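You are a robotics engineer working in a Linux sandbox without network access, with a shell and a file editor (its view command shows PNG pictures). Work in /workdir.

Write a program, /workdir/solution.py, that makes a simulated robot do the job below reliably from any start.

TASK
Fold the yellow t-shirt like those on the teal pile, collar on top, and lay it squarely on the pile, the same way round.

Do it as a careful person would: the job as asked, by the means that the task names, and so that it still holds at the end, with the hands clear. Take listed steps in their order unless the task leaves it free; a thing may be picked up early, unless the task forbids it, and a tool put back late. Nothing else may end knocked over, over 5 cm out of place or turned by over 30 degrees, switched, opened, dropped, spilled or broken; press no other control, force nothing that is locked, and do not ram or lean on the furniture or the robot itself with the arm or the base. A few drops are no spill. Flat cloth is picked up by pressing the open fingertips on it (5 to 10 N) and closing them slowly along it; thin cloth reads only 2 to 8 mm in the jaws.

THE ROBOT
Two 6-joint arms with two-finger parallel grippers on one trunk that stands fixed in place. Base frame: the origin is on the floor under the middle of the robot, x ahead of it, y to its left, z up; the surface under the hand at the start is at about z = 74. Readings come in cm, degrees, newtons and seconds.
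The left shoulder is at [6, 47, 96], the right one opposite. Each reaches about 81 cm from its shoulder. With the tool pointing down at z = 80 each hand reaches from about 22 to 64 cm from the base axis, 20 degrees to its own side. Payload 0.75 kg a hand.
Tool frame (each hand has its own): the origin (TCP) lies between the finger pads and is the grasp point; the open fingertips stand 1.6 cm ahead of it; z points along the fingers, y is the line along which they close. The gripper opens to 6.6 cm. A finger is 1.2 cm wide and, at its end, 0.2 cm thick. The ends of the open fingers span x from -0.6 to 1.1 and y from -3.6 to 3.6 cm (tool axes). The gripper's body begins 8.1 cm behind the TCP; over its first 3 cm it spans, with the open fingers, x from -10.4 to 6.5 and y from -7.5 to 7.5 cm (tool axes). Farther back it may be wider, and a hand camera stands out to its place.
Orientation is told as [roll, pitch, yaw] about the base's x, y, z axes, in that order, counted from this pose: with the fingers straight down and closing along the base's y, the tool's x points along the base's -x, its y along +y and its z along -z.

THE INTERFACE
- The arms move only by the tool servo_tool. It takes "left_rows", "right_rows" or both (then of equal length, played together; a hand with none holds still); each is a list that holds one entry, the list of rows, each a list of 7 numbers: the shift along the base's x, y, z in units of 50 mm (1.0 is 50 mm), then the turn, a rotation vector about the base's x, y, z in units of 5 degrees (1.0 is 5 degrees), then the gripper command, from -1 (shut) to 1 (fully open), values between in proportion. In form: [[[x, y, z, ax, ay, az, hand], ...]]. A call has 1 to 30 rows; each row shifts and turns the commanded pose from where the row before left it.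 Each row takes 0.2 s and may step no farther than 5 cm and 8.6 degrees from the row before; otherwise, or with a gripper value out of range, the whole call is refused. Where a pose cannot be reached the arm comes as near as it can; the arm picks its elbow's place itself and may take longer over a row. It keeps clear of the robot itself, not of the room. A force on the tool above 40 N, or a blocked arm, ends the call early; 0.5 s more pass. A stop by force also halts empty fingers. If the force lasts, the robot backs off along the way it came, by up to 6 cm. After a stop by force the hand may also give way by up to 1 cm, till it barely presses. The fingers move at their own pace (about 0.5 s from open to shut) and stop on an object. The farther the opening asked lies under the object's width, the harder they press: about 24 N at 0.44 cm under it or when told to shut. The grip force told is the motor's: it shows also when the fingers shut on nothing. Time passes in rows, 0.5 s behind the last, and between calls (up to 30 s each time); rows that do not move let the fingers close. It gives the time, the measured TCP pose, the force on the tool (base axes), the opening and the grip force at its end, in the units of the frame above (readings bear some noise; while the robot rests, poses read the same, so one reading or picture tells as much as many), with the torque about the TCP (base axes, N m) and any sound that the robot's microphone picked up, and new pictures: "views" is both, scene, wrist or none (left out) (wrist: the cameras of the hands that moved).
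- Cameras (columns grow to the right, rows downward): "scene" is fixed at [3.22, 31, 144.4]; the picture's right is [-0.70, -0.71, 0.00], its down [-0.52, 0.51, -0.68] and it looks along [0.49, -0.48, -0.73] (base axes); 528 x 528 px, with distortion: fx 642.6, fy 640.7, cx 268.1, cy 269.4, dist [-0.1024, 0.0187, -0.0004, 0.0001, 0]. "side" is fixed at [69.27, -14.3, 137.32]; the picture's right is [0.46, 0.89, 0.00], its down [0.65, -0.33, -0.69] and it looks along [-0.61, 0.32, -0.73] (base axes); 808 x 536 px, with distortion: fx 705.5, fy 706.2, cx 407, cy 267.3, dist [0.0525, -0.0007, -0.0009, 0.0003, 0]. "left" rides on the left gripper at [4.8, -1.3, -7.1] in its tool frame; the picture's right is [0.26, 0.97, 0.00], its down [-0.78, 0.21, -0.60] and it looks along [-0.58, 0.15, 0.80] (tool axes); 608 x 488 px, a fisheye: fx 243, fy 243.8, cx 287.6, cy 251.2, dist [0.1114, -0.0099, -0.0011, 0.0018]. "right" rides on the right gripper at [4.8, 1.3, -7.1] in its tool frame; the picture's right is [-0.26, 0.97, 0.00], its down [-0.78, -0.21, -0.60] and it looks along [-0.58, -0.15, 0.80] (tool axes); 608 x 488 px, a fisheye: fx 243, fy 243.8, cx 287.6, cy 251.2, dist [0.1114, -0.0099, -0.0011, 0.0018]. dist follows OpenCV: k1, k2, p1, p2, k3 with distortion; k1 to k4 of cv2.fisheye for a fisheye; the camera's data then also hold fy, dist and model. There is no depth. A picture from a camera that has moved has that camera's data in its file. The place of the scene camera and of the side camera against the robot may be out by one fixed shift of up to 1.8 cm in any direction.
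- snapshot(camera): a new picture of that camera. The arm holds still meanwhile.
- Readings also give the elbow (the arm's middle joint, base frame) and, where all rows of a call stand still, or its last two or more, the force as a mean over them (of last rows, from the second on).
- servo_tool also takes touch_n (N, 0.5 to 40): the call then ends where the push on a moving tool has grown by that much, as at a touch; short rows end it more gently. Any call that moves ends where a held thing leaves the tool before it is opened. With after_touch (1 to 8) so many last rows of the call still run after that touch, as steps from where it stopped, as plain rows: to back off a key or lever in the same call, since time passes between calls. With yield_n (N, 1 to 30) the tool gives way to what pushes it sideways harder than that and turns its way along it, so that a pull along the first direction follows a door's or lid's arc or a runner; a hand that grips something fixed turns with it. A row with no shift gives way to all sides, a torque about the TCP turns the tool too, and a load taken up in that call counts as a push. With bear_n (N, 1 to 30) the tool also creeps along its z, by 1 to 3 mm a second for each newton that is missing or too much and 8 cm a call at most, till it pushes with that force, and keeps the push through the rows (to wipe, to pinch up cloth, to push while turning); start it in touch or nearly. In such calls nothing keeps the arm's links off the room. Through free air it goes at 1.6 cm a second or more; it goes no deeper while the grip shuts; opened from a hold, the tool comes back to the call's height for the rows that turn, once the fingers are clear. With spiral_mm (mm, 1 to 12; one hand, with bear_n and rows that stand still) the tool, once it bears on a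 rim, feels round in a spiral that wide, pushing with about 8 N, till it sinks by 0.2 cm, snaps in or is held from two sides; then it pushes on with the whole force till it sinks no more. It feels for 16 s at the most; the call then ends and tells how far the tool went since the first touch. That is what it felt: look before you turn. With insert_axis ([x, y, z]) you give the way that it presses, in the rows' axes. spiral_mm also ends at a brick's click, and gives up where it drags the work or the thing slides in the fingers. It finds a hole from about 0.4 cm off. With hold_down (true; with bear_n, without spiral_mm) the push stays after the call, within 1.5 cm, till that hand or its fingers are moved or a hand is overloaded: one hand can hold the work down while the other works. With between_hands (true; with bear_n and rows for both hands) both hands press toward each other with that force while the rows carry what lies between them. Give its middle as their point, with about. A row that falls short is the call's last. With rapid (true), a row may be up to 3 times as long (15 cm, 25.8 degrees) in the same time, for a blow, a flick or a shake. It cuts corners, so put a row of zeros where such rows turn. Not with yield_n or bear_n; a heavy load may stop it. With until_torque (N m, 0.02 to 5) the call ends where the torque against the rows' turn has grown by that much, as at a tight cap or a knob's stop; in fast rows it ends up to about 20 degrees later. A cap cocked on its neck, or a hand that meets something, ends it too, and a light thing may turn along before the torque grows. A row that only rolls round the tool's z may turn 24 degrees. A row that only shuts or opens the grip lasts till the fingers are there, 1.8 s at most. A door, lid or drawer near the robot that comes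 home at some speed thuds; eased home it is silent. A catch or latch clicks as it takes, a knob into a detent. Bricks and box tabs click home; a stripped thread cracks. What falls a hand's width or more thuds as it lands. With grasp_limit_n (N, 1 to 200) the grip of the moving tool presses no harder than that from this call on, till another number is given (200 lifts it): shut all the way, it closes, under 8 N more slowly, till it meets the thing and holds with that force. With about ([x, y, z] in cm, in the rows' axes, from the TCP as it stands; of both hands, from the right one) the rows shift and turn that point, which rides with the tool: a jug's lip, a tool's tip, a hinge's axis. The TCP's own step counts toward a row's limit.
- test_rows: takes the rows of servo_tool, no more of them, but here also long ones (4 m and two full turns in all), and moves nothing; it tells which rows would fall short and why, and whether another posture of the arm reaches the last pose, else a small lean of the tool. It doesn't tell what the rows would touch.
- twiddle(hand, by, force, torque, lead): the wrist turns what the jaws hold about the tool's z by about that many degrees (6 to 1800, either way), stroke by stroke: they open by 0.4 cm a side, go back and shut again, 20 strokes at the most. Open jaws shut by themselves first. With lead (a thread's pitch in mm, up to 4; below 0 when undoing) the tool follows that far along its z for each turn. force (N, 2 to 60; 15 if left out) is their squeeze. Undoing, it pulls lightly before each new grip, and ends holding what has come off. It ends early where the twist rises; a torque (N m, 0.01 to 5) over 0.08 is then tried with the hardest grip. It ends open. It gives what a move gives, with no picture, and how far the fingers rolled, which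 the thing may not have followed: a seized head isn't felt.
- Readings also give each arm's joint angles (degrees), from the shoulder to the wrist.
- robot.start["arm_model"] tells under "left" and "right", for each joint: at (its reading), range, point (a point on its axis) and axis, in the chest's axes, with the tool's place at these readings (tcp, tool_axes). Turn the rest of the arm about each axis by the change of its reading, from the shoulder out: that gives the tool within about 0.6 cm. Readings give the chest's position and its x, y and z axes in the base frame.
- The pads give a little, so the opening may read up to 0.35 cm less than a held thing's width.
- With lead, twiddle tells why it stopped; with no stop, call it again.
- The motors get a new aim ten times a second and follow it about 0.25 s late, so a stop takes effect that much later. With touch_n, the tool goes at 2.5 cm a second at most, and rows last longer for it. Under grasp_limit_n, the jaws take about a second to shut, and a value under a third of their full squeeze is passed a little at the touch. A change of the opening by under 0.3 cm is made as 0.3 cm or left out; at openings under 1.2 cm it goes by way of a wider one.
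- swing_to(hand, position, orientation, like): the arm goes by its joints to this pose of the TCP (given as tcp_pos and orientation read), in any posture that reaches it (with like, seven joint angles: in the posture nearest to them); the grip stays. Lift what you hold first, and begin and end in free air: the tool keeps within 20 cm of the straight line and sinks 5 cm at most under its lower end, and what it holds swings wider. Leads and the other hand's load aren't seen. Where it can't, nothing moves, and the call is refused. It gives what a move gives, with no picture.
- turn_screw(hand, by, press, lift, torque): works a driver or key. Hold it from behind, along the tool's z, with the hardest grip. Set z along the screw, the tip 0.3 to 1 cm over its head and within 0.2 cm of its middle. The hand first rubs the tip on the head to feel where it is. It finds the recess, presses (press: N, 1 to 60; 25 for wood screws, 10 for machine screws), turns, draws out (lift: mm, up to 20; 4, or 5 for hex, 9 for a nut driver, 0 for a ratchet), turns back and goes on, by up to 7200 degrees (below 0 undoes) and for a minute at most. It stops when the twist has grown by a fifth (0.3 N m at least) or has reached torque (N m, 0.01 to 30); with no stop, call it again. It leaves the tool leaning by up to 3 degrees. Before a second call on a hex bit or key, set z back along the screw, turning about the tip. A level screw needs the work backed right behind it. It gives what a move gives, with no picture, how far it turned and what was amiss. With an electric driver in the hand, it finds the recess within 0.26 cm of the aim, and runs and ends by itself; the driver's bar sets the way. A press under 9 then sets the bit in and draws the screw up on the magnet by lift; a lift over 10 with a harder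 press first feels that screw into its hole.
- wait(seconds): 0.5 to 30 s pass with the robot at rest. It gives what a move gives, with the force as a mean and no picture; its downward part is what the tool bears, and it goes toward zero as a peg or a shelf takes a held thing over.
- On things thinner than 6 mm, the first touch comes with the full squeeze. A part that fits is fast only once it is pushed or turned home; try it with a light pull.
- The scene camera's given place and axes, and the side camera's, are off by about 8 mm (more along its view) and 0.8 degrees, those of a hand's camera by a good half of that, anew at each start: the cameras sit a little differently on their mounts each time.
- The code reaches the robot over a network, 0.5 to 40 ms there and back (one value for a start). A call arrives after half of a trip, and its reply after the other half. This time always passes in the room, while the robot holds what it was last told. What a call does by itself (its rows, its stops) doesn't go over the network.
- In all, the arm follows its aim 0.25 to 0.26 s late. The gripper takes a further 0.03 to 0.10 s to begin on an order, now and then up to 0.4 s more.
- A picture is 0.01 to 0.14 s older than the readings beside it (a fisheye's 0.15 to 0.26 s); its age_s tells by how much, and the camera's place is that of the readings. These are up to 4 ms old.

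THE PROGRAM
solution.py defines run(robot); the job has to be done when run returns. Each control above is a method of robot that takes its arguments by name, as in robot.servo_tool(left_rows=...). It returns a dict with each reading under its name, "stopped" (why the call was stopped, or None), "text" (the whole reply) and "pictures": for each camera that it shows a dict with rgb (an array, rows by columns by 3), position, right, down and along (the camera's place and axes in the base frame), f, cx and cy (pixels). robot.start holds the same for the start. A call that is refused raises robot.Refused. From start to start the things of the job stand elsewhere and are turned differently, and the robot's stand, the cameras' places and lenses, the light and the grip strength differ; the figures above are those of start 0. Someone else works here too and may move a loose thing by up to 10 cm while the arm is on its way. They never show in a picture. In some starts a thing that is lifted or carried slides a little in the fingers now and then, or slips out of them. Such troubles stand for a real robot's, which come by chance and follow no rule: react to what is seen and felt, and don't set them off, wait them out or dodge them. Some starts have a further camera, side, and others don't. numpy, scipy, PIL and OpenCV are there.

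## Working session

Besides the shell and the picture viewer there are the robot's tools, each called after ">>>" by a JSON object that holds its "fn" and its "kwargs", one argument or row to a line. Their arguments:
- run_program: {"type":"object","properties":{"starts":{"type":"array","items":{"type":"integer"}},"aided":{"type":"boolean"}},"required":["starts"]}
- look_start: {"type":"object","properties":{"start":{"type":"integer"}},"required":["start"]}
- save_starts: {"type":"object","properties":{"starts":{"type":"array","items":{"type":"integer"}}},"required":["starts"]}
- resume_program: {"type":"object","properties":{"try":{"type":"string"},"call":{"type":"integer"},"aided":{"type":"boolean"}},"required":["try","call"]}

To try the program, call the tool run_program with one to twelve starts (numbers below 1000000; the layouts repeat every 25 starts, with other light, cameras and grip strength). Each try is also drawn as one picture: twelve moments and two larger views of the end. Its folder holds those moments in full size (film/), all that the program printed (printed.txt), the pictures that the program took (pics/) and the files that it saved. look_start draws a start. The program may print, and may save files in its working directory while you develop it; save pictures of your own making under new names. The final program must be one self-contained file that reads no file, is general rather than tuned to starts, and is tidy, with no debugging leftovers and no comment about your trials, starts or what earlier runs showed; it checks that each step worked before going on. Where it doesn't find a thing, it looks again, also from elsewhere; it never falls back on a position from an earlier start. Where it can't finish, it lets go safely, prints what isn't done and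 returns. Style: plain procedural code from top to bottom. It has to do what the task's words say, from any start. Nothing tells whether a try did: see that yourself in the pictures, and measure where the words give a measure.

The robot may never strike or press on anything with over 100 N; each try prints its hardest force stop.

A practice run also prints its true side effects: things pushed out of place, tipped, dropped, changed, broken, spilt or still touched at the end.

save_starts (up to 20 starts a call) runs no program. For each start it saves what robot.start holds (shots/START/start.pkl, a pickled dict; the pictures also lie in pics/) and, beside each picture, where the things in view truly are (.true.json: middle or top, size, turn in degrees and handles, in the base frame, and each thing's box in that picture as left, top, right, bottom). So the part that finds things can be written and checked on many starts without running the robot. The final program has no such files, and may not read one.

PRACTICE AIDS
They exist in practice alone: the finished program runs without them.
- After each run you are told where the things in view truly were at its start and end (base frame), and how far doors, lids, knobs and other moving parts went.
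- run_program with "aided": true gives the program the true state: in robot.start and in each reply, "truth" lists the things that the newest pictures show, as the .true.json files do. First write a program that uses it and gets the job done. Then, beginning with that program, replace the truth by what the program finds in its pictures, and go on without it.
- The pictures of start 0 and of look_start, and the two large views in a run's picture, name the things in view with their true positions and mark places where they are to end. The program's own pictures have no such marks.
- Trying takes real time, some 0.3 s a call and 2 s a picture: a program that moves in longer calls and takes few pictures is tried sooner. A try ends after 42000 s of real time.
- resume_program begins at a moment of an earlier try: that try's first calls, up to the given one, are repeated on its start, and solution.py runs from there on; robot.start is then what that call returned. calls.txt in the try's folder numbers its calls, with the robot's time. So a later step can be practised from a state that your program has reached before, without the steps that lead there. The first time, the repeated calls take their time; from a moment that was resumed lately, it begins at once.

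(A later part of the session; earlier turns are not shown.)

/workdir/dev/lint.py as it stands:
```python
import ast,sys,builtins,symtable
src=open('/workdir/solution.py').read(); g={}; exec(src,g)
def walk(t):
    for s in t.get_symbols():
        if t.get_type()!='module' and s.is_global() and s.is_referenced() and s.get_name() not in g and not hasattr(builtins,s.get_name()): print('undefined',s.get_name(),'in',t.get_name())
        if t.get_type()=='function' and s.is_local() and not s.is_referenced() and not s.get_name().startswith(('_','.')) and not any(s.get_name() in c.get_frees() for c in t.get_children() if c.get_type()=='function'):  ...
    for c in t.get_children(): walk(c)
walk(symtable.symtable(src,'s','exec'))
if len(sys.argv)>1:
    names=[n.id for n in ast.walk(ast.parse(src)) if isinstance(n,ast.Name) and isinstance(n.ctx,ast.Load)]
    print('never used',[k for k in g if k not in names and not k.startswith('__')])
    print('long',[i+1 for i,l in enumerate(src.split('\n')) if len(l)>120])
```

```bash
cd /workdir && md5sum solution.py && wc -l solution.py src/* && diff -r src dev/src_084 && echo same && python3 dev/lint.py x | grep -v "^unused"; ls; ls dev | head -100
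```

```text
7fa1a2f02422d325a3528228abe4ec16  solution.py
  1305 solution.py
   218 src/a_arm.py
   282 src/b_see.py
   447 src/c_fold.py
   358 src/d_pile.py
  2610 total
same
never used ['ARMPIT', 'run']
long []
dev
pics
runs
shots
solution.py
src
start0
all_right.png
all_scene.png
all_side.png
build.sh
callof.py
camerr.pkl
common.py
e1.py
e10.py
e11.py
e12.py
e13.py
e14.py
e15.py
e16.py
e17.py
e18.py
e19.py
e2.py
e20.py
e21.py
e22.py
e23.py
e24.py
e25.py
e26.py
e27.py
e28.py
e29.py
e3.py
e30.py
e31.py
e32.py
e33.py
e34.py
e35.py
e4.py
e5.py
e6.py
e7.py
e8.py
e9.py
flaps.py
geo.py
grid.py
hems.py
hemshow.py
hooks.py
kin.py
layouts.pkl
lib0.py
lint.py
mont.py
over.py
piles.pkl
rep.sh
replay.py
show.py
solution_079.py
src_021
src_024
src_026
src_027
src_029
src_031
src_034
src_036
src_037
src_046
src_047
src_055
src_060
src_079
src_084
stages.py
strokes.pkl
t1.py
t10.py
t11.py
t12.py
t13.py
t14.py
t15.py
t16.py
t17.py
t18.py
t19.py
t2.py
t20.py
t21.py
t22.py
t23.py
t24.py
t25.py
t26.py
t27.py
t28.py
t29.py
t3.py
t4.py
```

```bash
cd /workdir && cat src/c_fold.py
```

```text
# ---------------------------------------------------------------- folded garments

PILE_TOP = TABLE + 4.2
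PILE_EDGE = PILE_TOP - 1.4     # the height at which the top shirt is widest
PACKET_EDGE = 1.0              # and that of the folded yellow shirt above what it lies on


def rectangle(size):
    return np.array([[1, 1], [1, -1], [-1, -1], [-1, 1]]) * np.asarray(size) / 2


def collar_shape(size):
    """The outline of a folded shirt with its collar ahead."""
    half = size * np.array([[-0.5, 0.43], [-0.455, 0.5], [0.41, 0.5], [0.5, 0.25], [0.455, 0.125]])
    return np.r_[half, half[::-1] * [1, -1]]


def fit_box(points, grain, shape, frame, size):
    """The frame and size, near the given ones, at which an outline fits edge points, and how badly it does."""
    def misses(numbers):
        return beyond(shape(numbers[3:]), to_frame(numbers, points)) / grain

    numbers = robust_fit(misses, np.r_[frame, size], np.array([4, 4, 8, 2, 2]))
    return {'frame': numbers[:3], 'size': numbers[3:], 'miss': np.log1p(misses(numbers) ** 2).mean()}


def look_over(rig, spot):
    """Views of a spot from three sides, by the right hand."""
    lift_hands(rig)
    move(rig, {'left': [REST['left']]})
    views = []
    for heading in (0, -70, -130):
        x, y = spot - 3 * direction(heading)
        views += look_from(rig, {'right': np.array([max(x, 30), y, 98, heading, -5, 0, FULL_OPENING])})
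    return views


def locate_pile(rig, spot):
    """The frame, towards the collar, and the size of the teal pile near a spot."""
    for _ in range(4):
        views = look_over(rig, spot)
        patch = patch_of(rig, views, 'teal', PILE_EDGE)
        if patch is None:
            spot = np.array([spot[0], max(spot[1] - 15, -60)])
            continue
        middle, size, angle = cv2.minAreaRect(patch.astype(np.float32))
        if np.linalg.norm(middle - spot) < 6:
            angle = (angle + 90 * (size[0] < size[1]) + 90) % 180 - 90
            points, grain = edge_points(rig, views, 'teal', PILE_EDGE)
            fits = [fit_box(points, grain, collar_shape, [*middle, angle + flip], sorted(size, reverse=True))
                    for flip in (0, 180)]
            pile = min(fits, key=lambda fit: fit['miss'])
            if pile['miss'] < 1.5:
                return {**pile, 'size': pile['size'] + 1}
        spot = np.array(middle)
    raise RuntimeError('the teal pile was not found')


# ---------------------------------------------------------------- handling cloth

HAND_ON = {1: 'left', -1: 'right'}
REST = mirrored(36, 23, 95, 0, 0)
CLEAR = 87.0                   # fingertips this high pass over everything on the table
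NEAREST = 22.0                 # fingertips on the table keep this far ahead, or the hand meets the robot's stand
FARTHEST = 74.0                # and they get no farther than this from their shoulder


def overreach(rig, hand, point):
    return np.linalg.norm(point - rig[hand]['points'][1, :2]) - FARTHEST


def lift_hands(rig):
    low = {hand: [changed(rig[hand]['place'], z=CLEAR)] for hand in HANDS if rig[hand]['place'][2] < CLEAR - 2}
    if low:
        move(rig, low)


def rest(rig):
    """Take each hand back to its own side, from where both can go anywhere without crossing."""
    lift_hands(rig)
    move(rig, {hand: [place] for hand, place in REST.items()})


def look_over_shirt(rig):
    rest(rig)
    return [view for spot in ((30, 15, 97, 0, -3), (50, 12, 97, -10, 8)) for view in look_from(rig, mirrored(*spot))]


def relocate(rig, shirt):
    """Look at the shirt, wherever it now lies, and bring its frame and fold lines up to date."""
    for _ in range(3):
        views = look_over_shirt(rig)
        fits = [locate_shirt(rig, views, shirt, shirt['frame'])]
        patch = patch_of(rig, views, 'yellow', CLOTH)
        if fits[0]['miss'] > 3 and patch is not None:
            outline, angles = folded_outline(shirt['half'], shirt['folds']), shirt['frame'][2] + np.arange(-45, 46, 5)
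            fits.append(locate_shirt(rig, views, shirt, rough_frame(patch, outline, angles)))
        best = min(fits, key=lambda fit: fit['miss'])
        if best['miss'] < 8:
            shirt.update(best)
            return views
    raise RuntimeError('the shirt has lost its shape')


def press_down(rig, places, force):
    """Set the fingertips on the cloth and bear on it, allowing for the way that they creep outward then."""
    creep = {hand: 0.06 * force * direction(bearing(place[:2] - rig[hand]['points'][1, :2]))
             for hand, place in places.items()}
    for rises, pace in (((6, 2), 4), ((0.2,), 1)):
        move(rig, {hand: [place + np.r_[-creep[hand], rise, 0, 0, 0, 0] for rise in rises]
                   for hand, place in places.items()}, pace)
    rows = {hand: np.array([[0] * 6 + [grip_command(place[6])]] * 5) for hand, place in places.items()}
    play(rig, rows, bear_n=force, insert_axis=[0, 0, -1])


def holding(rig, hand):
    return rig['now'][hand + '_opening'] > 0.12


def closing_rows(place, point):
    """Rows that shut the fingers in six steps while the hand slides to a point, most slowly on flat cloth."""
    beats = 3 if place[2] <= CLOTH else 1
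    openings = np.repeat(np.linspace(place[6], 0, 7), beats)[beats - beats // 2:][:6 * beats]
    shift = (point - place[:2]) / len(openings) / 5
    return np.array([[*shift, 0, 0, 0, 0, grip_command(opening)] for opening in openings] + [[0] * 6 + [-1]])


def pinch(rig, places, points):
    """Press the open fingers on the cloth, shut them while each hand slides to its point, and lift."""
    press_down(rig, places, 7)
    rows = {hand: closing_rows(place, points[hand]) for hand, place in places.items()}
    done = play(rig, rows, bear_n=7, insert_axis=[0, 0, -1])
    if all(done < len(r) for r in rows.values()):
        play(rig, {hand: r[done:] for hand, r in rows.items()}, bear_n=7, insert_axis=[0, 0, -1])
    for hand, place in places.items():
        rig[hand]['place'] = np.r_[fingertips(rig, hand), place[3:6], 0]
    follow(rig, {hand: [changed(rig[hand]['place'], x=max(points[hand][0], NEAREST + 0.5), z=place[2] + 3.3)]
                 for hand, place in places.items()}, 1.8)


def make_grip(point, edges, ways, lean, outer, height=CLOTH, slide=(0, 0), tilt=0):
    """How to pinch at a point inside edges (bearing outward, distance), in one of some ways (heading, opening).

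    The finger on the outer side (1 for left of the heading, -1 for right) does the closing, while the hand slides.
    """
    return {'aim': point, 'point': point, 'edges': edges, 'ways': ways, 'lean': lean, 'outer': outer,
            'height': height, 'slide': np.array(slide), 'tilt': tilt, 'deeper': 0}


def grip_place(rig, hand, grip):
    """The place at which the open fingers come down, in the first of a grip's ways that is in easy reach."""
    for heading, opening in grip['ways']:
        opening = min(opening + grip['deeper'], FULL_OPENING)
        middle = grip['point'] + grip['outer'] * opening / 2 * direction(heading + 90)
        place = lean_to_reach(rig, hand, [*middle, grip['height'], heading, grip['lean'], grip['tilt'], opening])
        if abs(place[4] - grip['lean']) < 5:
            break
    return place


def place_above(rig, hand, grip):
    """A place over a grip from which the hand's camera sees it."""
    x, y, _, heading, lean = grip_place(rig, hand, grip)[:5]
    x, y = [x, y] - 0.16 * max(0, lean - 10) * direction(heading)
    return np.array([x, y, max(CLEAR + 2, grip['height'] + 12), heading, lean, 0, FULL_OPENING])


def take_hold(rig, grips, outline):
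    """Look closely at each grip's edges and pinch there; a hand that comes up empty tries again, then farther in.

    Gives False, with both hands empty, if the cloth no longer lies within its outline or a hand gets no hold.
    """
    empty = dict(grips)
    for deeper in (0, 0, 0.4, 0.8, 1.2):
        views = look_from(rig, {hand: place_above(rig, hand, grip) for hand, grip in empty.items()})
        height = np.mean([grip['height'] for grip in empty.values()]) + 0.1
        if len(empty) == 2 and not lies_as_seen(rig, views, 'yellow', outline, height, 1.6):
            return False
        for view, grip in zip(views, empty.values()):
            for angle, distance in grip['edges']:
                edge = edge_near(rig, [view], grip['point'] + distance * direction(angle), direction(angle), height)
                grip['point'] = edge - (distance + deeper) * direction(angle)
            grip['point'][0], grip['deeper'] = max(grip['point'][0], NEAREST), deeper
        pinch(rig, {hand: grip_place(rig, hand, grip) for hand, grip in empty.items()},
              {hand: grip['point'] + grip['slide'] for hand, grip in empty.items()})
        empty = {hand: grip for hand, grip in grips.items() if not holding(rig, hand)}
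        if not empty:
            return True
    lay_down(rig)
    return False


def let_go(rig, pushes):
    """Open the fingers while each hand pushes on, which unrolls what it held, and lift it away."""
    paths = {}
    for hand, push in pushes.items():
        place, push = rig[hand]['place'], np.r_[push, np.zeros(5)]
        paths[hand] = [changed(place + share * push, opening=opening) for share, opening in ((0.3, 1.3), (0.7, 2.6))]
        paths[hand] += [changed(place + push, opening=2.6), changed(place + push, opening=2.6, z=CLEAR)]
    if follow(rig, paths, 3) < 4:
        for hand in pushes:
            opened = changed(rig[hand]['place'], opening=2.6)
            follow(rig, {hand: [opened, opened, changed(opened, z=CLEAR), REST[hand]]}, 3)


def lay_down(rig):
    """Lower whatever the hands hold, where they are, and let it go."""
    places = {hand: rig[hand]['place'] for hand in HANDS if rig[hand]['place'][6] == 0 and holding(rig, hand)}
    if places:
        follow(rig, {hand: [changed(place, z=min(place[2], PILE_TOP + 2))] for hand, place in places.items()}, 2)
        let_go(rig, {hand: np.zeros(2) for hand in places})


def turn_over(rig, paths, pushes):
    """Carry the held cloth along the paths and let it go there. Gives whether that was done.

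    If it slips from a hand on the first half of the way, the other hand lays it back; later, that goes on alone.
    """
    starts = {hand: changed(rig[hand]['place'], z=CLOTH + 1.5) for hand in paths}
    done = follow(rig, {hand: path[:-2] for hand, path in paths.items()}, 2.5)
    if done < 4 and not all(holding(rig, hand) for hand in paths):
        move(rig, {hand: [*path[:done][::-1], starts[hand]] for hand, path in paths.items()}, 2)
        let_go(rig, {hand: -pushes[hand] for hand in paths})
        return False
    for _ in range(3):
        done += follow(rig, {hand: path[done:] for hand, path in paths.items()}, 1.5)
        if all(done == len(path) for path in paths.values()):
            let_go(rig, {hand: pushes[hand] for hand in paths})
            return True
    raise RuntimeError('an arm was stopped while it carried the cloth')


def leading_spots(shirt, goal):
    """For each hand a spot on the shirt, at the edge that leads on the way to a frame, a heading and a least lean.

    On a folded side the hand at the hip leans, which keeps it clear of the other forearm.
    """
    ahead, aside = to_frame(shirt['frame'], to_table(goal, [24, 0])) - [24, 0]
    shoulders = {side: [39, side * 5.5] if side in shirt['folds'] else [36.5, side * 15] for side in HAND_ON}
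    hips = {side: [8, side * (5.5 if side in shirt['folds'] else 10)] for side in HAND_ON}
    if abs(ahead) > abs(aside):
        return {HAND_ON[side]: (spot, -side * 40, 0) for side, spot in (shoulders if ahead > 0 else hips).items()}
    side = int(np.sign(aside))
    return {HAND_ON[-side]: (hips[side], side * 85, 28 * (side in shirt['folds'])),
            HAND_ON[side]: (shoulders[side], -side * 25, 0)}


def slide_shirt(rig, shirt, goal):
    """Draw the shirt over the table to a new frame, with two shut hands pressed on it."""
    frame, spots = shirt['frame'], leading_spots(shirt, goal)
    starts = {}
    for hand, (spot, heading, lean) in spots.items():
        while spot[0] > WAIST and max(overreach(rig, hand, to_table(f, spot)) for f in (frame, goal)) > -1.5:
            spot[0] -= 0.5
        ends = [lean_to_reach(rig, hand, [*to_table(f, spot), CLOTH, heading, lean, 0, 0]) for f in (frame, goal)]
        starts[hand] = changed(ends[0], lean=max(end[4] for end in ends))
    rest(rig)
    move(rig, {hand: [changed(start, z=CLEAR)] for hand, start in starts.items()})
    press_down(rig, starts, 4)
    ways = {hand: to_table(goal, spots[hand][0]) - fingertips(rig, hand)[:2] for hand in starts}
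    count = min(int(max(map(np.linalg.norm, ways.values())) / 1.2) + 2, 30)
    rows = {hand: np.array([[*(way + 0.4 * way / np.linalg.norm(way)) / count / 5, 0, 0, 0, 0, -1]] * count)
            for hand, way in ways.items()}
    play(rig, rows, bear_n=4, insert_axis=[0, 0, -1])
    settle(rig, starts)
    shirt['frame'] = np.array(goal, float)


# ---------------------------------------------------------------- the side folds

HEM_REACH = 4.3                # the hem's middle lies this far from the side being folded, for the far arm to reach
CHEST = 31.0                   # along the shirt, where the sleeves come to lie
CUFF_DEPTH = 2.6               # how far inside the edge the cuff is pinched
HEM_DEPTH = {1: 2.2, -1: 1.5}  # and the hem's corner, on the left and on the right
SLIDE_TURN = (4, 8)            # one slide turns the shirt no more than this, with no side or one side folded
HAND_ROOM = 3.5                # the left cuff is drawn in by this much, as furniture may stand right beside it


def working_frame(shirt, side, pile):
    """Where the shirt should lie for both hands to reach a side, clear of the pile and of things on the left."""
    frame, half = shirt['frame'], shirt['half']
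    angle = np.sign(frame[2]) * max(0, abs(frame[2]) - SLIDE_TURN[len(shirt['folds'])])
    goal = np.array([NEAREST + 1.5 + max(0, side * half[HEM, 1] * direction(angle)[1]), -side * HEM_REACH, angle])
    if 1 not in shirt['folds']:
        goal[1] -= max(0, to_table(goal, half[CUFF_HIGH])[1] - shirt['leftmost'] + HAND_ROOM * (side > 0))
    outline = folded_outline(half, shirt['folds'])
    while beyond(rectangle(pile['size']), to_frame(pile['frame'], to_table(goal, outline))).min() < 1.5:
        goal[1] += 0.25
    return goal


def bring_in_reach(rig, shirt, side, pile):
    """Slide the shirt, if need be, sideways and then lengthwise until a side can be folded."""
    for attempt in range(6):
        frame, goal = shirt['frame'], working_frame(shirt, side, pile)
        shifts = to_table(goal, [[0, 0], [CHEST, 0]]) - to_table(frame, [[0, 0], [CHEST, 0]])
        room = side < 0 or to_table(frame, shirt['half'][CUFF_HIGH])[1] < shirt['leftmost'] - HAND_ROOM + 1
        between = side * frame[1] < -0.5 and -side * to_table(frame, [CHEST, 0])[1] < 7.5
        ahead = goal[0] - frame[0]
        if not room or abs(frame[2]) > 9 or not between and np.abs(shifts[:, 1]).max() > 1.5:
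            goal[0] = frame[0] + np.clip(ahead, *0.4 * abs(shifts[:, 1].mean()) * np.array([-1, 1]))
        elif not -1.5 < ahead < (0.9 if attempt < 2 else 2):
            goal = np.r_[to_table(frame, [ahead + 0.3, 0]), frame[2]]
        else:
            return
        slide_shirt(rig, shirt, goal)
        relocate(rig, shirt)
    raise RuntimeError('the shirt could not be drawn within reach')


def cuff_grip(shirt, side):
    """The grip across the cuff, a little above its middle."""
    frame, half = shirt['frame'], shirt['half']
    heading = frame[2] + side * bearing(half[CUFF_HIGH] - half[CUFF_LOW])
    point = to_table(frame, (0.4 * half[CUFF_LOW] + 0.6 * half[CUFF_HIGH]) * [1, side])
    point -= CUFF_DEPTH * direction(heading + side * 90)
    return make_grip(point, [(heading + side * 90, CUFF_DEPTH)], [(heading, CUFF_DEPTH + 1)], 20 * (side > 0), side)


def hem_grip(shirt, side):
    """The grip at the hem's corner, aslant so that the other side's arm gets there past the stand."""
    frame, depth = shirt['frame'], HEM_DEPTH[side]
    point = to_table(frame, [1, side * (shirt['half'][HEM, 1] - depth)])
    edges = [(frame[2] + 180, 1), (frame[2] + side * 90, depth)]
    ways = [(heading, (depth + 0.7) / direction(heading - frame[2])[0]) for heading in -side * np.arange(45, 66, 2)]
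    return make_grip(point, edges * 2, ways, -25, side, slide=1.4 * direction(frame[2]), tilt=-2.5 * (side > 0))


def side_paths(rig, shirt, side, grips, edge):
    """The arcs on which the hands turn a side over a line that lies at a distance from the shirt's middle."""
    frame, paths = shirt['frame'], {}
    for hand, grip in grips.items():
        start = rig[hand]['place'][3:6]
        if hand == HAND_ON[side]:
            slack, ahead, height, swing = 1.2, -0.5, 1.6 + 0.7 * (-side in shirt['folds']), 0.8
            end = np.array([2 * frame[2] - start[0], 8, 0])
        else:
            slack, ahead, height, swing = 1.0, 1.4, 1.5, 1.0
            end = np.array([0, -12, side * 30])
        along, across = to_frame(frame, grip['aim']) - [0, side * grip['deeper']]
        radius = side * across - edge - slack - 0.9 * grip['deeper']
        paths[hand] = []
        for angle in (50, 70, 90, 110, 130, 150, 165, 180):
            inward, up = radius * (direction(angle) * [-1, 1] + [1, 0])
            x, y = to_table(frame, [along + ahead, across - side * inward])
            pose = start + (end - start) * min((angle - 30) / 120, 1)
            paths[hand].append(np.array([max(x, NEAREST), y, CLOTH + height + swing * up, *pose, 0]))
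    return paths


def side_grips(shirt, side):
    return {HAND_ON[side]: cuff_grip(shirt, side), HAND_ON[-side]: hem_grip(shirt, side)}


def turn_side_over(rig, shirt, side, grips, edge):
    """Carry what the grips hold of a side over its fold line. Gives whether that was done."""
    inward = direction(shirt['frame'][2] - side * 90)
    pushes = {HAND_ON[side]: 3.2 * inward, HAND_ON[-side]: inward}
    return turn_over(rig, side_paths(rig, shirt, side, grips, edge), pushes)


def tuck_in(rig, shirt, side, edge):
    """Make sure that a folded side ends at its line; a hem corner or a cuff that lies beyond is folded in anew."""
    for _ in range(4):
        views = relocate(rig, shirt)
        frame, patch = shirt['frame'], patch_of(rig, views, 'yellow', CLOTH)
        tip = patch[np.argsort(patch @ direction(frame[2] + side * 90))[-8:]].mean(axis=0)
        along, across = to_frame(frame, tip)
        if side * across < edge + 1.5:
            return
        hand, corner = (HAND_ON[side], CUFF_HIGH) if along > WAIST else (HAND_ON[-side], HEM)
        grip = side_grips(shirt, side)[hand]
        grip['point'] = grip['aim'] + tip - to_table(frame, shirt['half'][corner] * [1, side])
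        rest(rig)
        if take_hold(rig, {hand: grip}, shirt['outline']):
            turn_side_over(rig, shirt, side, {hand: grip}, edge)
    raise RuntimeError(f'the {HAND_ON[side]} side sticks out')


def fold_side(rig, shirt, side, pile):
    """Turn one side of the shirt, with its sleeve, over onto the back."""
    edge = pile['size'][1] / 2
    for _ in range(4):
        bring_in_reach(rig, shirt, side, pile)
        grips = side_grips(shirt, side)
        rest(rig)
        if take_hold(rig, grips, shirt['outline']) and turn_side_over(rig, shirt, side, grips, edge):
            shirt['folds'][side] = np.full(3, edge - 0.3)
            tuck_in(rig, shirt, side, edge)
            return
        relocate(rig, shirt)
    raise RuntimeError(f'the {HAND_ON[side]} side could not be folded in')


def fold_sides(rig, shirt, pile):
    """Fold both sides in, first the one that is in reach, which leaves a strip."""
    relocate(rig, shirt)
    first = -1 if shirt['frame'][1] > 0.5 else 1
    for side in (first, -first):
        fold_side(rig, shirt, side, pile)


# ---------------------------------------------------------------- the fold in half

def shoulder_grips(shirt):
    """The grips that take each shoulder together with the side folded onto it."""
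    frame, half, grips = shirt['frame'], shirt['half'], {}
    inset, down = 2.3, 3.2
    for hand, side in SIDE.items():
        across = shirt['folds'][side][2] - inset
        along = np.interp(across, half[[COLLAR, SHOULDER], 1], half[[COLLAR, SHOULDER], 0]) - down
        edges = [(frame[2], down), (frame[2] + side * 90, inset), (frame[2], down)]
        point = to_table(frame, [along, side * across])
        grips[hand] = make_grip(point, edges, [(frame[2] - side * 45, 4.3)], 35, side, CLOTH + 0.2)
    return grips


def peeling_paths(frame, grips):
    """The paths on which the hands bring the shoulders to the hem, turning as the cloth does.

    They run low, so the sleeves stay in, and come down only at the end, so the lower half is not dragged along.
    """
    paths = {}
    for hand, side in SIDE.items():
        along, across = to_frame(frame, grips[hand]['point']) + [0, side * 0.5]
        landing = 4.5 + grips[hand]['deeper']
        stations = ((along - 0.5, 3.3, 45, 35), (along - 3, 5.5, 45, 35), (along - 8, 8, 65, 35),
                    (along - 20, 8, 90, 35), (landing + 9, 8.3, 122, 42), (landing + 5, 8, 140, 52),
                    (landing + 0.8, 6.8, 140, 52), (landing, 2.5, 120, 35))
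        paths[hand] = [np.array([*to_table(frame, [ahead, across]), CLOTH + up, frame[2] - side * heading, lean, 0, 0])
                       for ahead, up, heading, lean in stations]
    return paths


def fold_in_half(rig, shirt):
    """Take the strip by its shoulders and peel the chest over onto the lower half, which brings the collar on top."""
    for _ in range(5):
        frame, grips = shirt['frame'], shoulder_grips(shirt)
        pushes = {hand: 3 * direction(frame[2] + side * 165) for hand, side in SIDE.items()}
        if max(overreach(rig, hand, grip['point']) for hand, grip in grips.items()) > 0 or frame[0] < NEAREST - 1:
            slide_shirt(rig, shirt, np.array([NEAREST + 1, 0, 0]))
        elif take_hold(rig, grips, shirt['outline']) and turn_over(rig, peeling_paths(frame, grips), pushes):
            return
        relocate(rig, shirt)
    raise RuntimeError('the shirt could not be folded in half')
```

```bash
cd /workdir && cat src/d_pile.py
```

```text
# ---------------------------------------------------------------- the folded shirt

WAITING = np.array([53.5, 3.0, 50.0])       # the frame in which the folded shirt waits for the pile
MEETING = np.array([39.2, -23.0, 29.0])     # and one for the pile, at which both hands can draw the shirt onto it


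def locate_packet(rig, views, level, guess):
    """The box of the folded yellow shirt, which lies on a level and is turned about as a guessed box is."""
    patch = patch_of(rig, views, 'yellow', level + PACKET_EDGE)
    if patch is None:
        return None
    points, grain = edge_points(rig, views, 'yellow', level + PACKET_EDGE)
    angle = guess['frame'][2] + (cv2.minAreaRect(patch.astype(np.float32))[2] - guess['frame'][2] + 45) % 90 - 45
    fits = [fit_box(points, grain, rectangle, [*patch.mean(axis=0), start], guess['size'])
            for start in (guess['frame'][2], angle)]
    return min(fits, key=lambda fit: fit['miss'])


def look_at_packet(rig, guess):
    """The box of the folded shirt on the table, as both hands see it."""
    x, y = guess['frame'][:2]
    for height in (97, 104, 104):
        rest(rig)
        views = [view for ahead, heading in ((-8, 0), (4, -25)) for view in look_from(rig, {
            hand: np.array([np.clip(x + ahead, 30, 58), y + side * 13, height, side * heading, 0, 0, FULL_OPENING])
            for hand, side in SIDE.items()})]
        packet = locate_packet(rig, views, TABLE, guess)
        if packet and np.linalg.norm(packet['frame'][:2] - [x, y]) < 8:
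            return packet
        x, y = packet['frame'][:2] if packet else (44, 0)
    raise RuntimeError('the folded shirt was not found')


def press_and_draw(rig, paths):
    """Press shut fingers on the cloth and draw it along over the table."""
    move(rig, {hand: [changed(path[0], z=CLEAR)] for hand, path in paths.items()})
    press_down(rig, {hand: path[0] for hand, path in paths.items()}, 4)
    settle(rig, paths)
    follow(rig, {hand: [changed(place, z=rig[hand]['place'][2]) for place in path[1:]] for hand, path in paths.items()},
           2.0, bear_n=4, insert_axis=[0, 0, -1])
    settle(rig, paths)
    lift_hands(rig)


def turn_round(rig, packet):
    """Turn and shift the folded shirt to its waiting place, with a hand pressed on either side of its middle."""
    for _ in range(3):
        frames = np.linspace(packet['frame'], WAITING, 20)
        middle = frames[:, 2].mean()
        spot = 8.2 * direction(np.clip(82 - middle, -33, 33))
        poses = {'left': [-35, 0, 0], 'right': [35, 10, 10]}
        press_and_draw(rig, {hand: [np.r_[to_table(frame, side * spot), CLOTH + 0.6, poses[hand], 0]
                                    + [0, 0, 0, frame[2] - middle, 0, 0, 0] for frame in frames]
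                             for hand, side in SIDE.items()})
        packet = look_at_packet(rig, {**packet, 'frame': WAITING})
        if is_near(packet['frame'], WAITING, 4, 15):
            return packet
    raise RuntimeError('the folded shirt could not be turned round')


def is_near(frame, goal, distance, angle):
    return np.hypot(np.linalg.norm(frame[:2] - goal[:2]) / distance, (frame[2] - goal[2]) / angle) < 1


# ---------------------------------------------------------------- sliding the pile

GYRATION = 8.2                 # mean distance of the pile's underside from its middle
STAND = 19.0                   # the robot's stand ends here
RIGHTMOST = -62.0              # the pile's middle is pushed no farther to the right


def near_edge(frames, size):
    """How far ahead of the robot the pile begins, in one frame or in each of several."""
    return frames[..., 0] - np.abs(direction(frames[..., 2])).T @ size / 2


def arc_frames(start, way, length, angle, shares):
    """The pile's frames at shares of an arc on which it turns by an angle, pushed square to one of its sides."""
    chord = length * shares * np.sinc(shares * angle / 360) * direction(start[2] + way + shares * angle / 2)
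    return start + np.array([*chord, shares * angle]).T


def arc_towards(start, goal):
    """The way, length and angle of the arc that ends nearest to a frame."""
    angle, offset = goal[2] - start[2], goal[:2] - start[:2]
    way = 90 * round((bearing(offset) - start[2] - angle / 2) / 90)
    return (way + 90) % 360 - 90, offset @ direction(start[2] + way + angle / 2) / np.sinc(angle / 360) + 0.01, angle


def make_stroke(start, arc, size):
    """The path of the two open fingers that push the pile along an arc. Its strain is 1 at the end of the side."""
    way, length, angle = arc
    depth, width = size[::-1] / 2 if way % 180 else size / 2 + [1.5 * (way == 180), 0]
    offset = -GYRATION ** 2 * np.radians(angle) / length
    frames = arc_frames(start, *arc, np.linspace(0, 1, int(length / 2 + abs(angle) / 6) + 2))
    headings = frames[:, 2] + way
    aside = np.clip(offset, 4.7 - width, width - 4.7)
    tips = frames[:, :2] + (aside * direction(headings + 90) - (depth - 0.1) * direction(headings)).T
    return {'frames': frames, 'tips': np.r_[[tips[0] - 3 * direction(headings[0])], tips],
            'headings': np.r_[headings[0], headings], 'length': length + abs(angle) / 6,
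            'strain': abs(offset) / (width - 2.5)}


def stroke_cost(rig, stroke, size, obstacle):
    """How long and how doubtful a stroke is: strained, near the stand or an obstacle, far out or hard to reach."""
    frames, tips = stroke['frames'], stroke['tips']
    nearest = near_edge(frames, size)
    margins = [nearest.min() - min(STAND + 1, nearest[0] - 1.5), tips[:, 0].min() - STAND - 8.3,
               frames[:, 1].min() - min(RIGHTMOST, frames[0, 1] - 2), 5 * (1 - stroke['strain']),
               57 - np.linalg.norm(tips - rig['right']['points'][1, :2], axis=1).max()]
    if obstacle:
        rim = np.r_[rectangle(size), (rectangle(size) + np.roll(rectangle(size), 1, axis=0)) / 2]
        fingers = [tips + side * 3.5 * direction(stroke['headings'] + 90).T for side in (1, -1)]
        points = np.concatenate(fingers + [to_table(frame, rim) for frame in frames])
        margins.append(beyond(rectangle(obstacle['size']), to_frame(obstacle['frame'], points)).min() - 1)
    doubt = np.interp(margins, [-100, 0, 2], [10000, 12, 0]).sum()
    return 25 + stroke['length'] + 15 * stroke['strain'] ** 2 + doubt


def next_stroke(rig, pile, goal, leeway, obstacle):
    """The first stroke of the best way found, in up to three strokes, to bring the pile within a leeway of a goal."""
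    chance, ways = np.random.default_rng(0), []
    for detours in [0] * 100 + [1, 2, 2] * 6000:
        arcs = [(90 * chance.integers(-1, 3), length, min(7 * length, 70) * chance.uniform(-1, 1))
                for length in chance.triangular(1.5, 3, 30, detours)]
        frames = [pile['frame']]
        for arc in arcs:
            frames.append(arc_frames(frames[-1], *arc, 1))
        arcs.append(arc_towards(frames[-1], goal + chance.normal(0, 0.3, 3) * leeway))
        miss = np.linalg.norm((arc_frames(frames[-1], *arcs[-1], 1) - goal) / leeway)
        if miss < 0.8:
            strokes = [make_stroke(frame, arc, pile['size']) for frame, arc in zip(frames, arcs)]
            cost = sum(stroke_cost(rig, stroke, pile['size'], obstacle) for stroke in strokes)
            ways.append((cost + 100 * miss ** 2, strokes[0]))
    return min(ways, key=lambda way: way[0])[1]


def come_down_beside(rig, place, heading):
    """Lower the right hand by feel beside the pile, farther back if it meets anything. Gives where it got down."""
    for back in (0, 2.5, 5):
        low = place - np.r_[back * direction(heading), np.zeros(5)]
        move(rig, {'right': [changed(low, z=CLEAR + 2), changed(low, z=PILE_TOP + 2)]})
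        if follow(rig, {'right': [low]}, 2, touch_n=14) or fingertips(rig, 'right')[2] < TABLE + 2:
            return low
        lift_hands(rig)
    raise RuntimeError('the fingers found no room beside the pile')


def wrist_bend(rig, place):
    """How far the right wrist bends down at a place; a straight wrist cannot turn the hand freely."""
    roll, bend = joints_for(rig['right'], place, read_joints(rig['now'], 'right'))[3:5]
    return bend * direction(roll)[0]


def pushing_path(rig, stroke):
    """The right hand's places on a stroke; it goes back first where the wrist would not turn so far."""
    twists = stroke['headings'] - bearing((stroke['tips'] - rig['right']['points'][1, :2]).T)
    about = 180 * np.sign(twists[0]) if np.abs(twists).max() > 155 else 0
    for lean in (20, 16, 12, 8, 4):
        path = [np.array([*tip, TABLE + 1.1, heading - about, -lean if about else lean, 0, FULL_OPENING])
                for tip, heading in zip(stroke['tips'], stroke['headings'])]
        if all(wrist_bend(rig, place) > 9 for place in path):
            break
    return path


def pile_lies_as_seen(rig, pile, stroke):
    views = look_from(rig, {'right': changed(pushing_path(rig, stroke)[0], z=CLEAR + 2)})
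    return lies_as_seen(rig, views, 'teal', to_table(pile['frame'], rectangle(pile['size'] - 1)), PILE_EDGE, 2.6)


def push_along(rig, stroke, pile):
    """Push the pile along a stroke by its lowest shirt."""
    path = pushing_path(rig, stroke)
    after = path[-1] - np.r_[2 * direction(stroke['headings'][-1]), np.zeros(5)]
    path[0] = come_down_beside(rig, path[0], stroke['headings'][0])
    if follow(rig, {'right': [*path, path[-1]]}, 2.0) > len(path):
        follow(rig, {'right': [after, changed(after, z=PILE_TOP + 3)]}, 1.0)
    pile['frame'] = stroke['frames'][-1]


def look_at_load(rig, guess):
    """The box of the folded shirt on the pile."""
    for aside in (0, -12, 12):
        load = locate_packet(rig, look_over(rig, guess['frame'][:2] + [0, aside]), PILE_TOP, guess)
        if load:
            return load
    raise RuntimeError('the folded shirt was not seen on the pile')


def look_at_pile(rig, pile):
    """Bring the pile's frame up to date; once the yellow shirt covers the pile, by way of that."""
    if 'load' in pile:
        frame = look_at_load(rig, pile)['frame'] - [0, 0, pile['load'][2]]
        pile['frame'] = np.r_[to_table(frame, -pile['load'][:2]), frame[2]]
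    else:
        frame = locate_pile(rig, pile['frame'][:2])['frame']
        pile['frame'] = np.r_[frame[:2], pile['frame'][2] + (frame[2] - pile['frame'][2] + 90) % 180 - 90]


def slide_pile(rig, pile, goal, leeway, obstacle=None):
    """Push the pile, looking after each stroke, until it is within a leeway of a goal and clear of the stand."""
    for count in range(9):
        clear = near_edge(pile['frame'], pile['size']) > STAND
        if clear and is_near(pile['frame'], goal, *np.multiply(leeway, 1 + 0.1 * count)):
            return
        stroke = next_stroke(rig, pile, goal, np.r_[leeway[0], leeway], obstacle)
        if 'home' in pile or count > 1 or pile_lies_as_seen(rig, pile, stroke):
            pile.setdefault('home', pile['frame'])
            push_along(rig, stroke, pile)
        look_at_pile(rig, pile)
    raise RuntimeError('the pile could not be slid to its place')


# ---------------------------------------------------------------- onto the pile

TOLERANCE = 2.5                # on a neatly folded shirt's size and edges
# The fold's way onto the pile: how far it is short of its place, and how high over the pile.
# The collar's end trails all the way, which keeps the layers together, but too lightly to catch on the pile.
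CLIMB = [(27.5, 1.5), (24, 5.5), (18, 8.5), (12, 11)]
HOVER = [(6.5, 12)]
LANDING = [(4.5, 10), (1.8, 6.5), (0.4, 4), (0, 1.8)]


def fold_corner_grips(packet, pile):
    """The grips at both ends of the fold, on the table or on the pile."""
    frame, grips, inset = packet['frame'], {}, 2.4
    for hand, side in SIDE.items():
        point = to_table(frame, (packet['size'] / 2 - inset) * [-1, side])
        edges = [(frame[2] + 180, inset), (frame[2] + side * 90, inset), (frame[2] + side * 135, 1.3 * inset)]
        on_pile = beyond(rectangle(pile['size']), to_frame(pile['frame'], point[None]))[0] < 1
        grips[hand] = make_grip(point, edges, [(frame[2] - 90 - side * 45, 4.6)], 20 * (side > 0), -1,
                                (PILE_TOP if on_pile else TABLE) + 0.7, tilt=6)
    return grips


def drawing_paths(rig, packet, pile, grips, stations):
    """The hands' places at stations over the pile; they keep to its left where the left arm would not reach.

    The cloth trails the hands a little, and the more so the thinner their grip.
    """
    frame, held = pile['frame'] + [0, 0, 0.17 * (pile['frame'][2] - packet['frame'][2])], {}
    for hand, side in SIDE.items():
        lag = np.interp(rig['now'][hand + '_opening'], [0.16, 0.22, 0.35], [2.1, 1.1, 0.55])
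        held[hand] = to_frame(packet['frame'], grips[hand]['point']) + [-lag, side * 0.5]
    paths = {hand: [] for hand in HANDS}
    for ahead, up in stations:
        aside = max(0, overreach(rig, 'left', to_table(frame, held['left'] + [ahead, 0])) + 2)
        for hand, side in SIDE.items():
            pose = frame[2] - 90 - side * 45, grips[hand]['lean'], 0
            paths[hand].append(np.array([*to_table(frame, held[hand] + [ahead, aside]), PILE_TOP + up, *pose, 0]))
    return paths


def draw_fold(rig, packet, pile, grips, stations):
    """Draw the held fold through stations over the pile. Gives whether both hands still hold it."""
    paths = drawing_paths(rig, packet, pile, grips, stations)
    done = 0
    for _ in range(3):
        done += follow(rig, {hand: path[done:] for hand, path in paths.items()}, 1.4)
        if done == len(stations) or not all(holding(rig, hand) for hand in HANDS):
            break
    return all(holding(rig, hand) for hand in HANDS)


def follow_pile(rig, pile):
    """Bring the pile's place up to date from its near end, seen below the held fold. Gives how far it has slid."""
    rig['now'] = rig['robot'].wait(seconds=0.5)
    points, grain = edge_points(rig, [take_view(rig, hand) for hand in HANDS], 'teal', PILE_EDGE)
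    outline, before = collar_shape(pile['size'] - 1), pile['frame']

    def misses(middle):
        return beyond(outline, to_frame(np.r_[middle, before[2]], points)) / grain

    if len(points) > 100:
        pile['frame'] = np.r_[robust_fit(misses, before[:2], 3), before[2]]
    return np.linalg.norm(pile['frame'] - before)


def land_fold(rig, packet, pile, grips):
    """Draw the held fold over the pile, following that if it slides along, and lower it. Gives whether it held."""
    distance = np.linalg.norm(packet['frame'][:2] - pile['frame'][:2])
    for station in CLIMB:
        if station[0] < distance + 3.5 and not draw_fold(rig, packet, pile, grips, [station]):
            return False
    for _ in range(3):
        if not draw_fold(rig, packet, pile, grips, HOVER):
            return False
        if follow_pile(rig, pile) < 1.5:
            break
    return draw_fold(rig, packet, pile, grips, LANDING)


def draw_onto_pile(rig, packet, pile):
    """Take the folded shirt by the ends of its fold and draw it up onto the pile, anew if it slips. Gives its box."""
    for _ in range(4):
        grips = fold_corner_grips(packet, pile)
        rest(rig)
        if take_hold(rig, grips, to_table(packet['frame'], rectangle(packet['size']))):
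            if land_fold(rig, packet, pile, grips):
                let_go(rig, {hand: 2 * direction(pile['frame'][2] + side * 125) for hand, side in SIDE.items()})
                return look_at_load(rig, {**packet, 'frame': pile['frame']})
            lay_down(rig)
        packet = look_at_packet(rig, packet)
    raise RuntimeError('the folded shirt could not be drawn onto the pile')


def report(load, pile):
    """Say how the folded shirt lies on the pile, and whether that is neat."""
    corners = to_frame(pile['frame'], to_table(load['frame'], rectangle(load['size'])))
    edges = np.abs(np.r_[corners.max(axis=0), -corners.min(axis=0)] - np.tile(pile['size'] / 2, 2)).max()
    sizes = np.abs(load['size'] - pile['size']).max()
    print('The shirt is folded to {:.1f} x {:.1f} cm and lies on the pile,'.format(*load['size']),
          f'turned by {pile["load"][2]:.0f} degrees, its edges within {edges:.1f} cm of the pile\'s.')
    if max(edges, sizes) > TOLERANCE:
        print(f'Not done: its size and edges are not all within {TOLERANCE} cm of those of the pile.')


# ---------------------------------------------------------------- the job

def fold_onto_pile(rig, pile):
    shirt, views = survey(rig)
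    patch = patch_of(rig, views, 'teal', PILE_EDGE)
    pile.update(locate_pile(rig, REST['right'][:2] if patch is None else patch.mean(axis=0)))
    fold_sides(rig, shirt, pile)
    fold_in_half(rig, shirt)
    guess = {'frame': np.r_[to_table(shirt['frame'], [9, 0]), shirt['frame'][2] + 180], 'size': pile['size']}
    packet = look_at_packet(rig, guess)
    if np.abs(packet['size'] - pile['size']).max() > 2 * TOLERANCE:
        raise RuntimeError('the shirt did not come to the size of those on the pile')
    packet = turn_round(rig, packet)
    look_at_pile(rig, pile)
    slide_pile(rig, pile, MEETING, (2.8, 13), packet)
    load = draw_onto_pile(rig, packet, pile)
    pile['load'] = np.r_[to_frame(pile['frame'], load['frame'][:2]), load['frame'][2] - pile['frame'][2]]
    report(load, pile)


def put_pile_back(rig, pile):
    """Slide the pile home, stopping just short of the robot's stand, and take the hands away."""
    if 'home' in pile:
        short = np.clip(STAND + 2.5 - near_edge(pile['home'], pile['size']), 0, 2.3)
        slide_pile(rig, pile, pile['home'] + [short, 0, 0], (1.9 - 0.25 * short, 10))
    rest(rig)


def run(robot):
    rig = {'robot': robot, 'now': robot.start, **{hand: make_arm(robot.start, hand) for hand in HANDS}}
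    pile = {}
    for step, aim in ((fold_onto_pile, 'folding the shirt onto the pile'), (put_pile_back, 'putting the pile back')):
        try:
            step(rig, pile)
        except (RuntimeError, ValueError, robot.Refused) as trouble:
            print(f'Not done: {aim}, since {trouble}.')
            lay_down(rig)
            follow(rig, {hand: [changed(rig[hand]['place'], z=REST[hand][2]), REST[hand]] for hand in HANDS}, 3)
```

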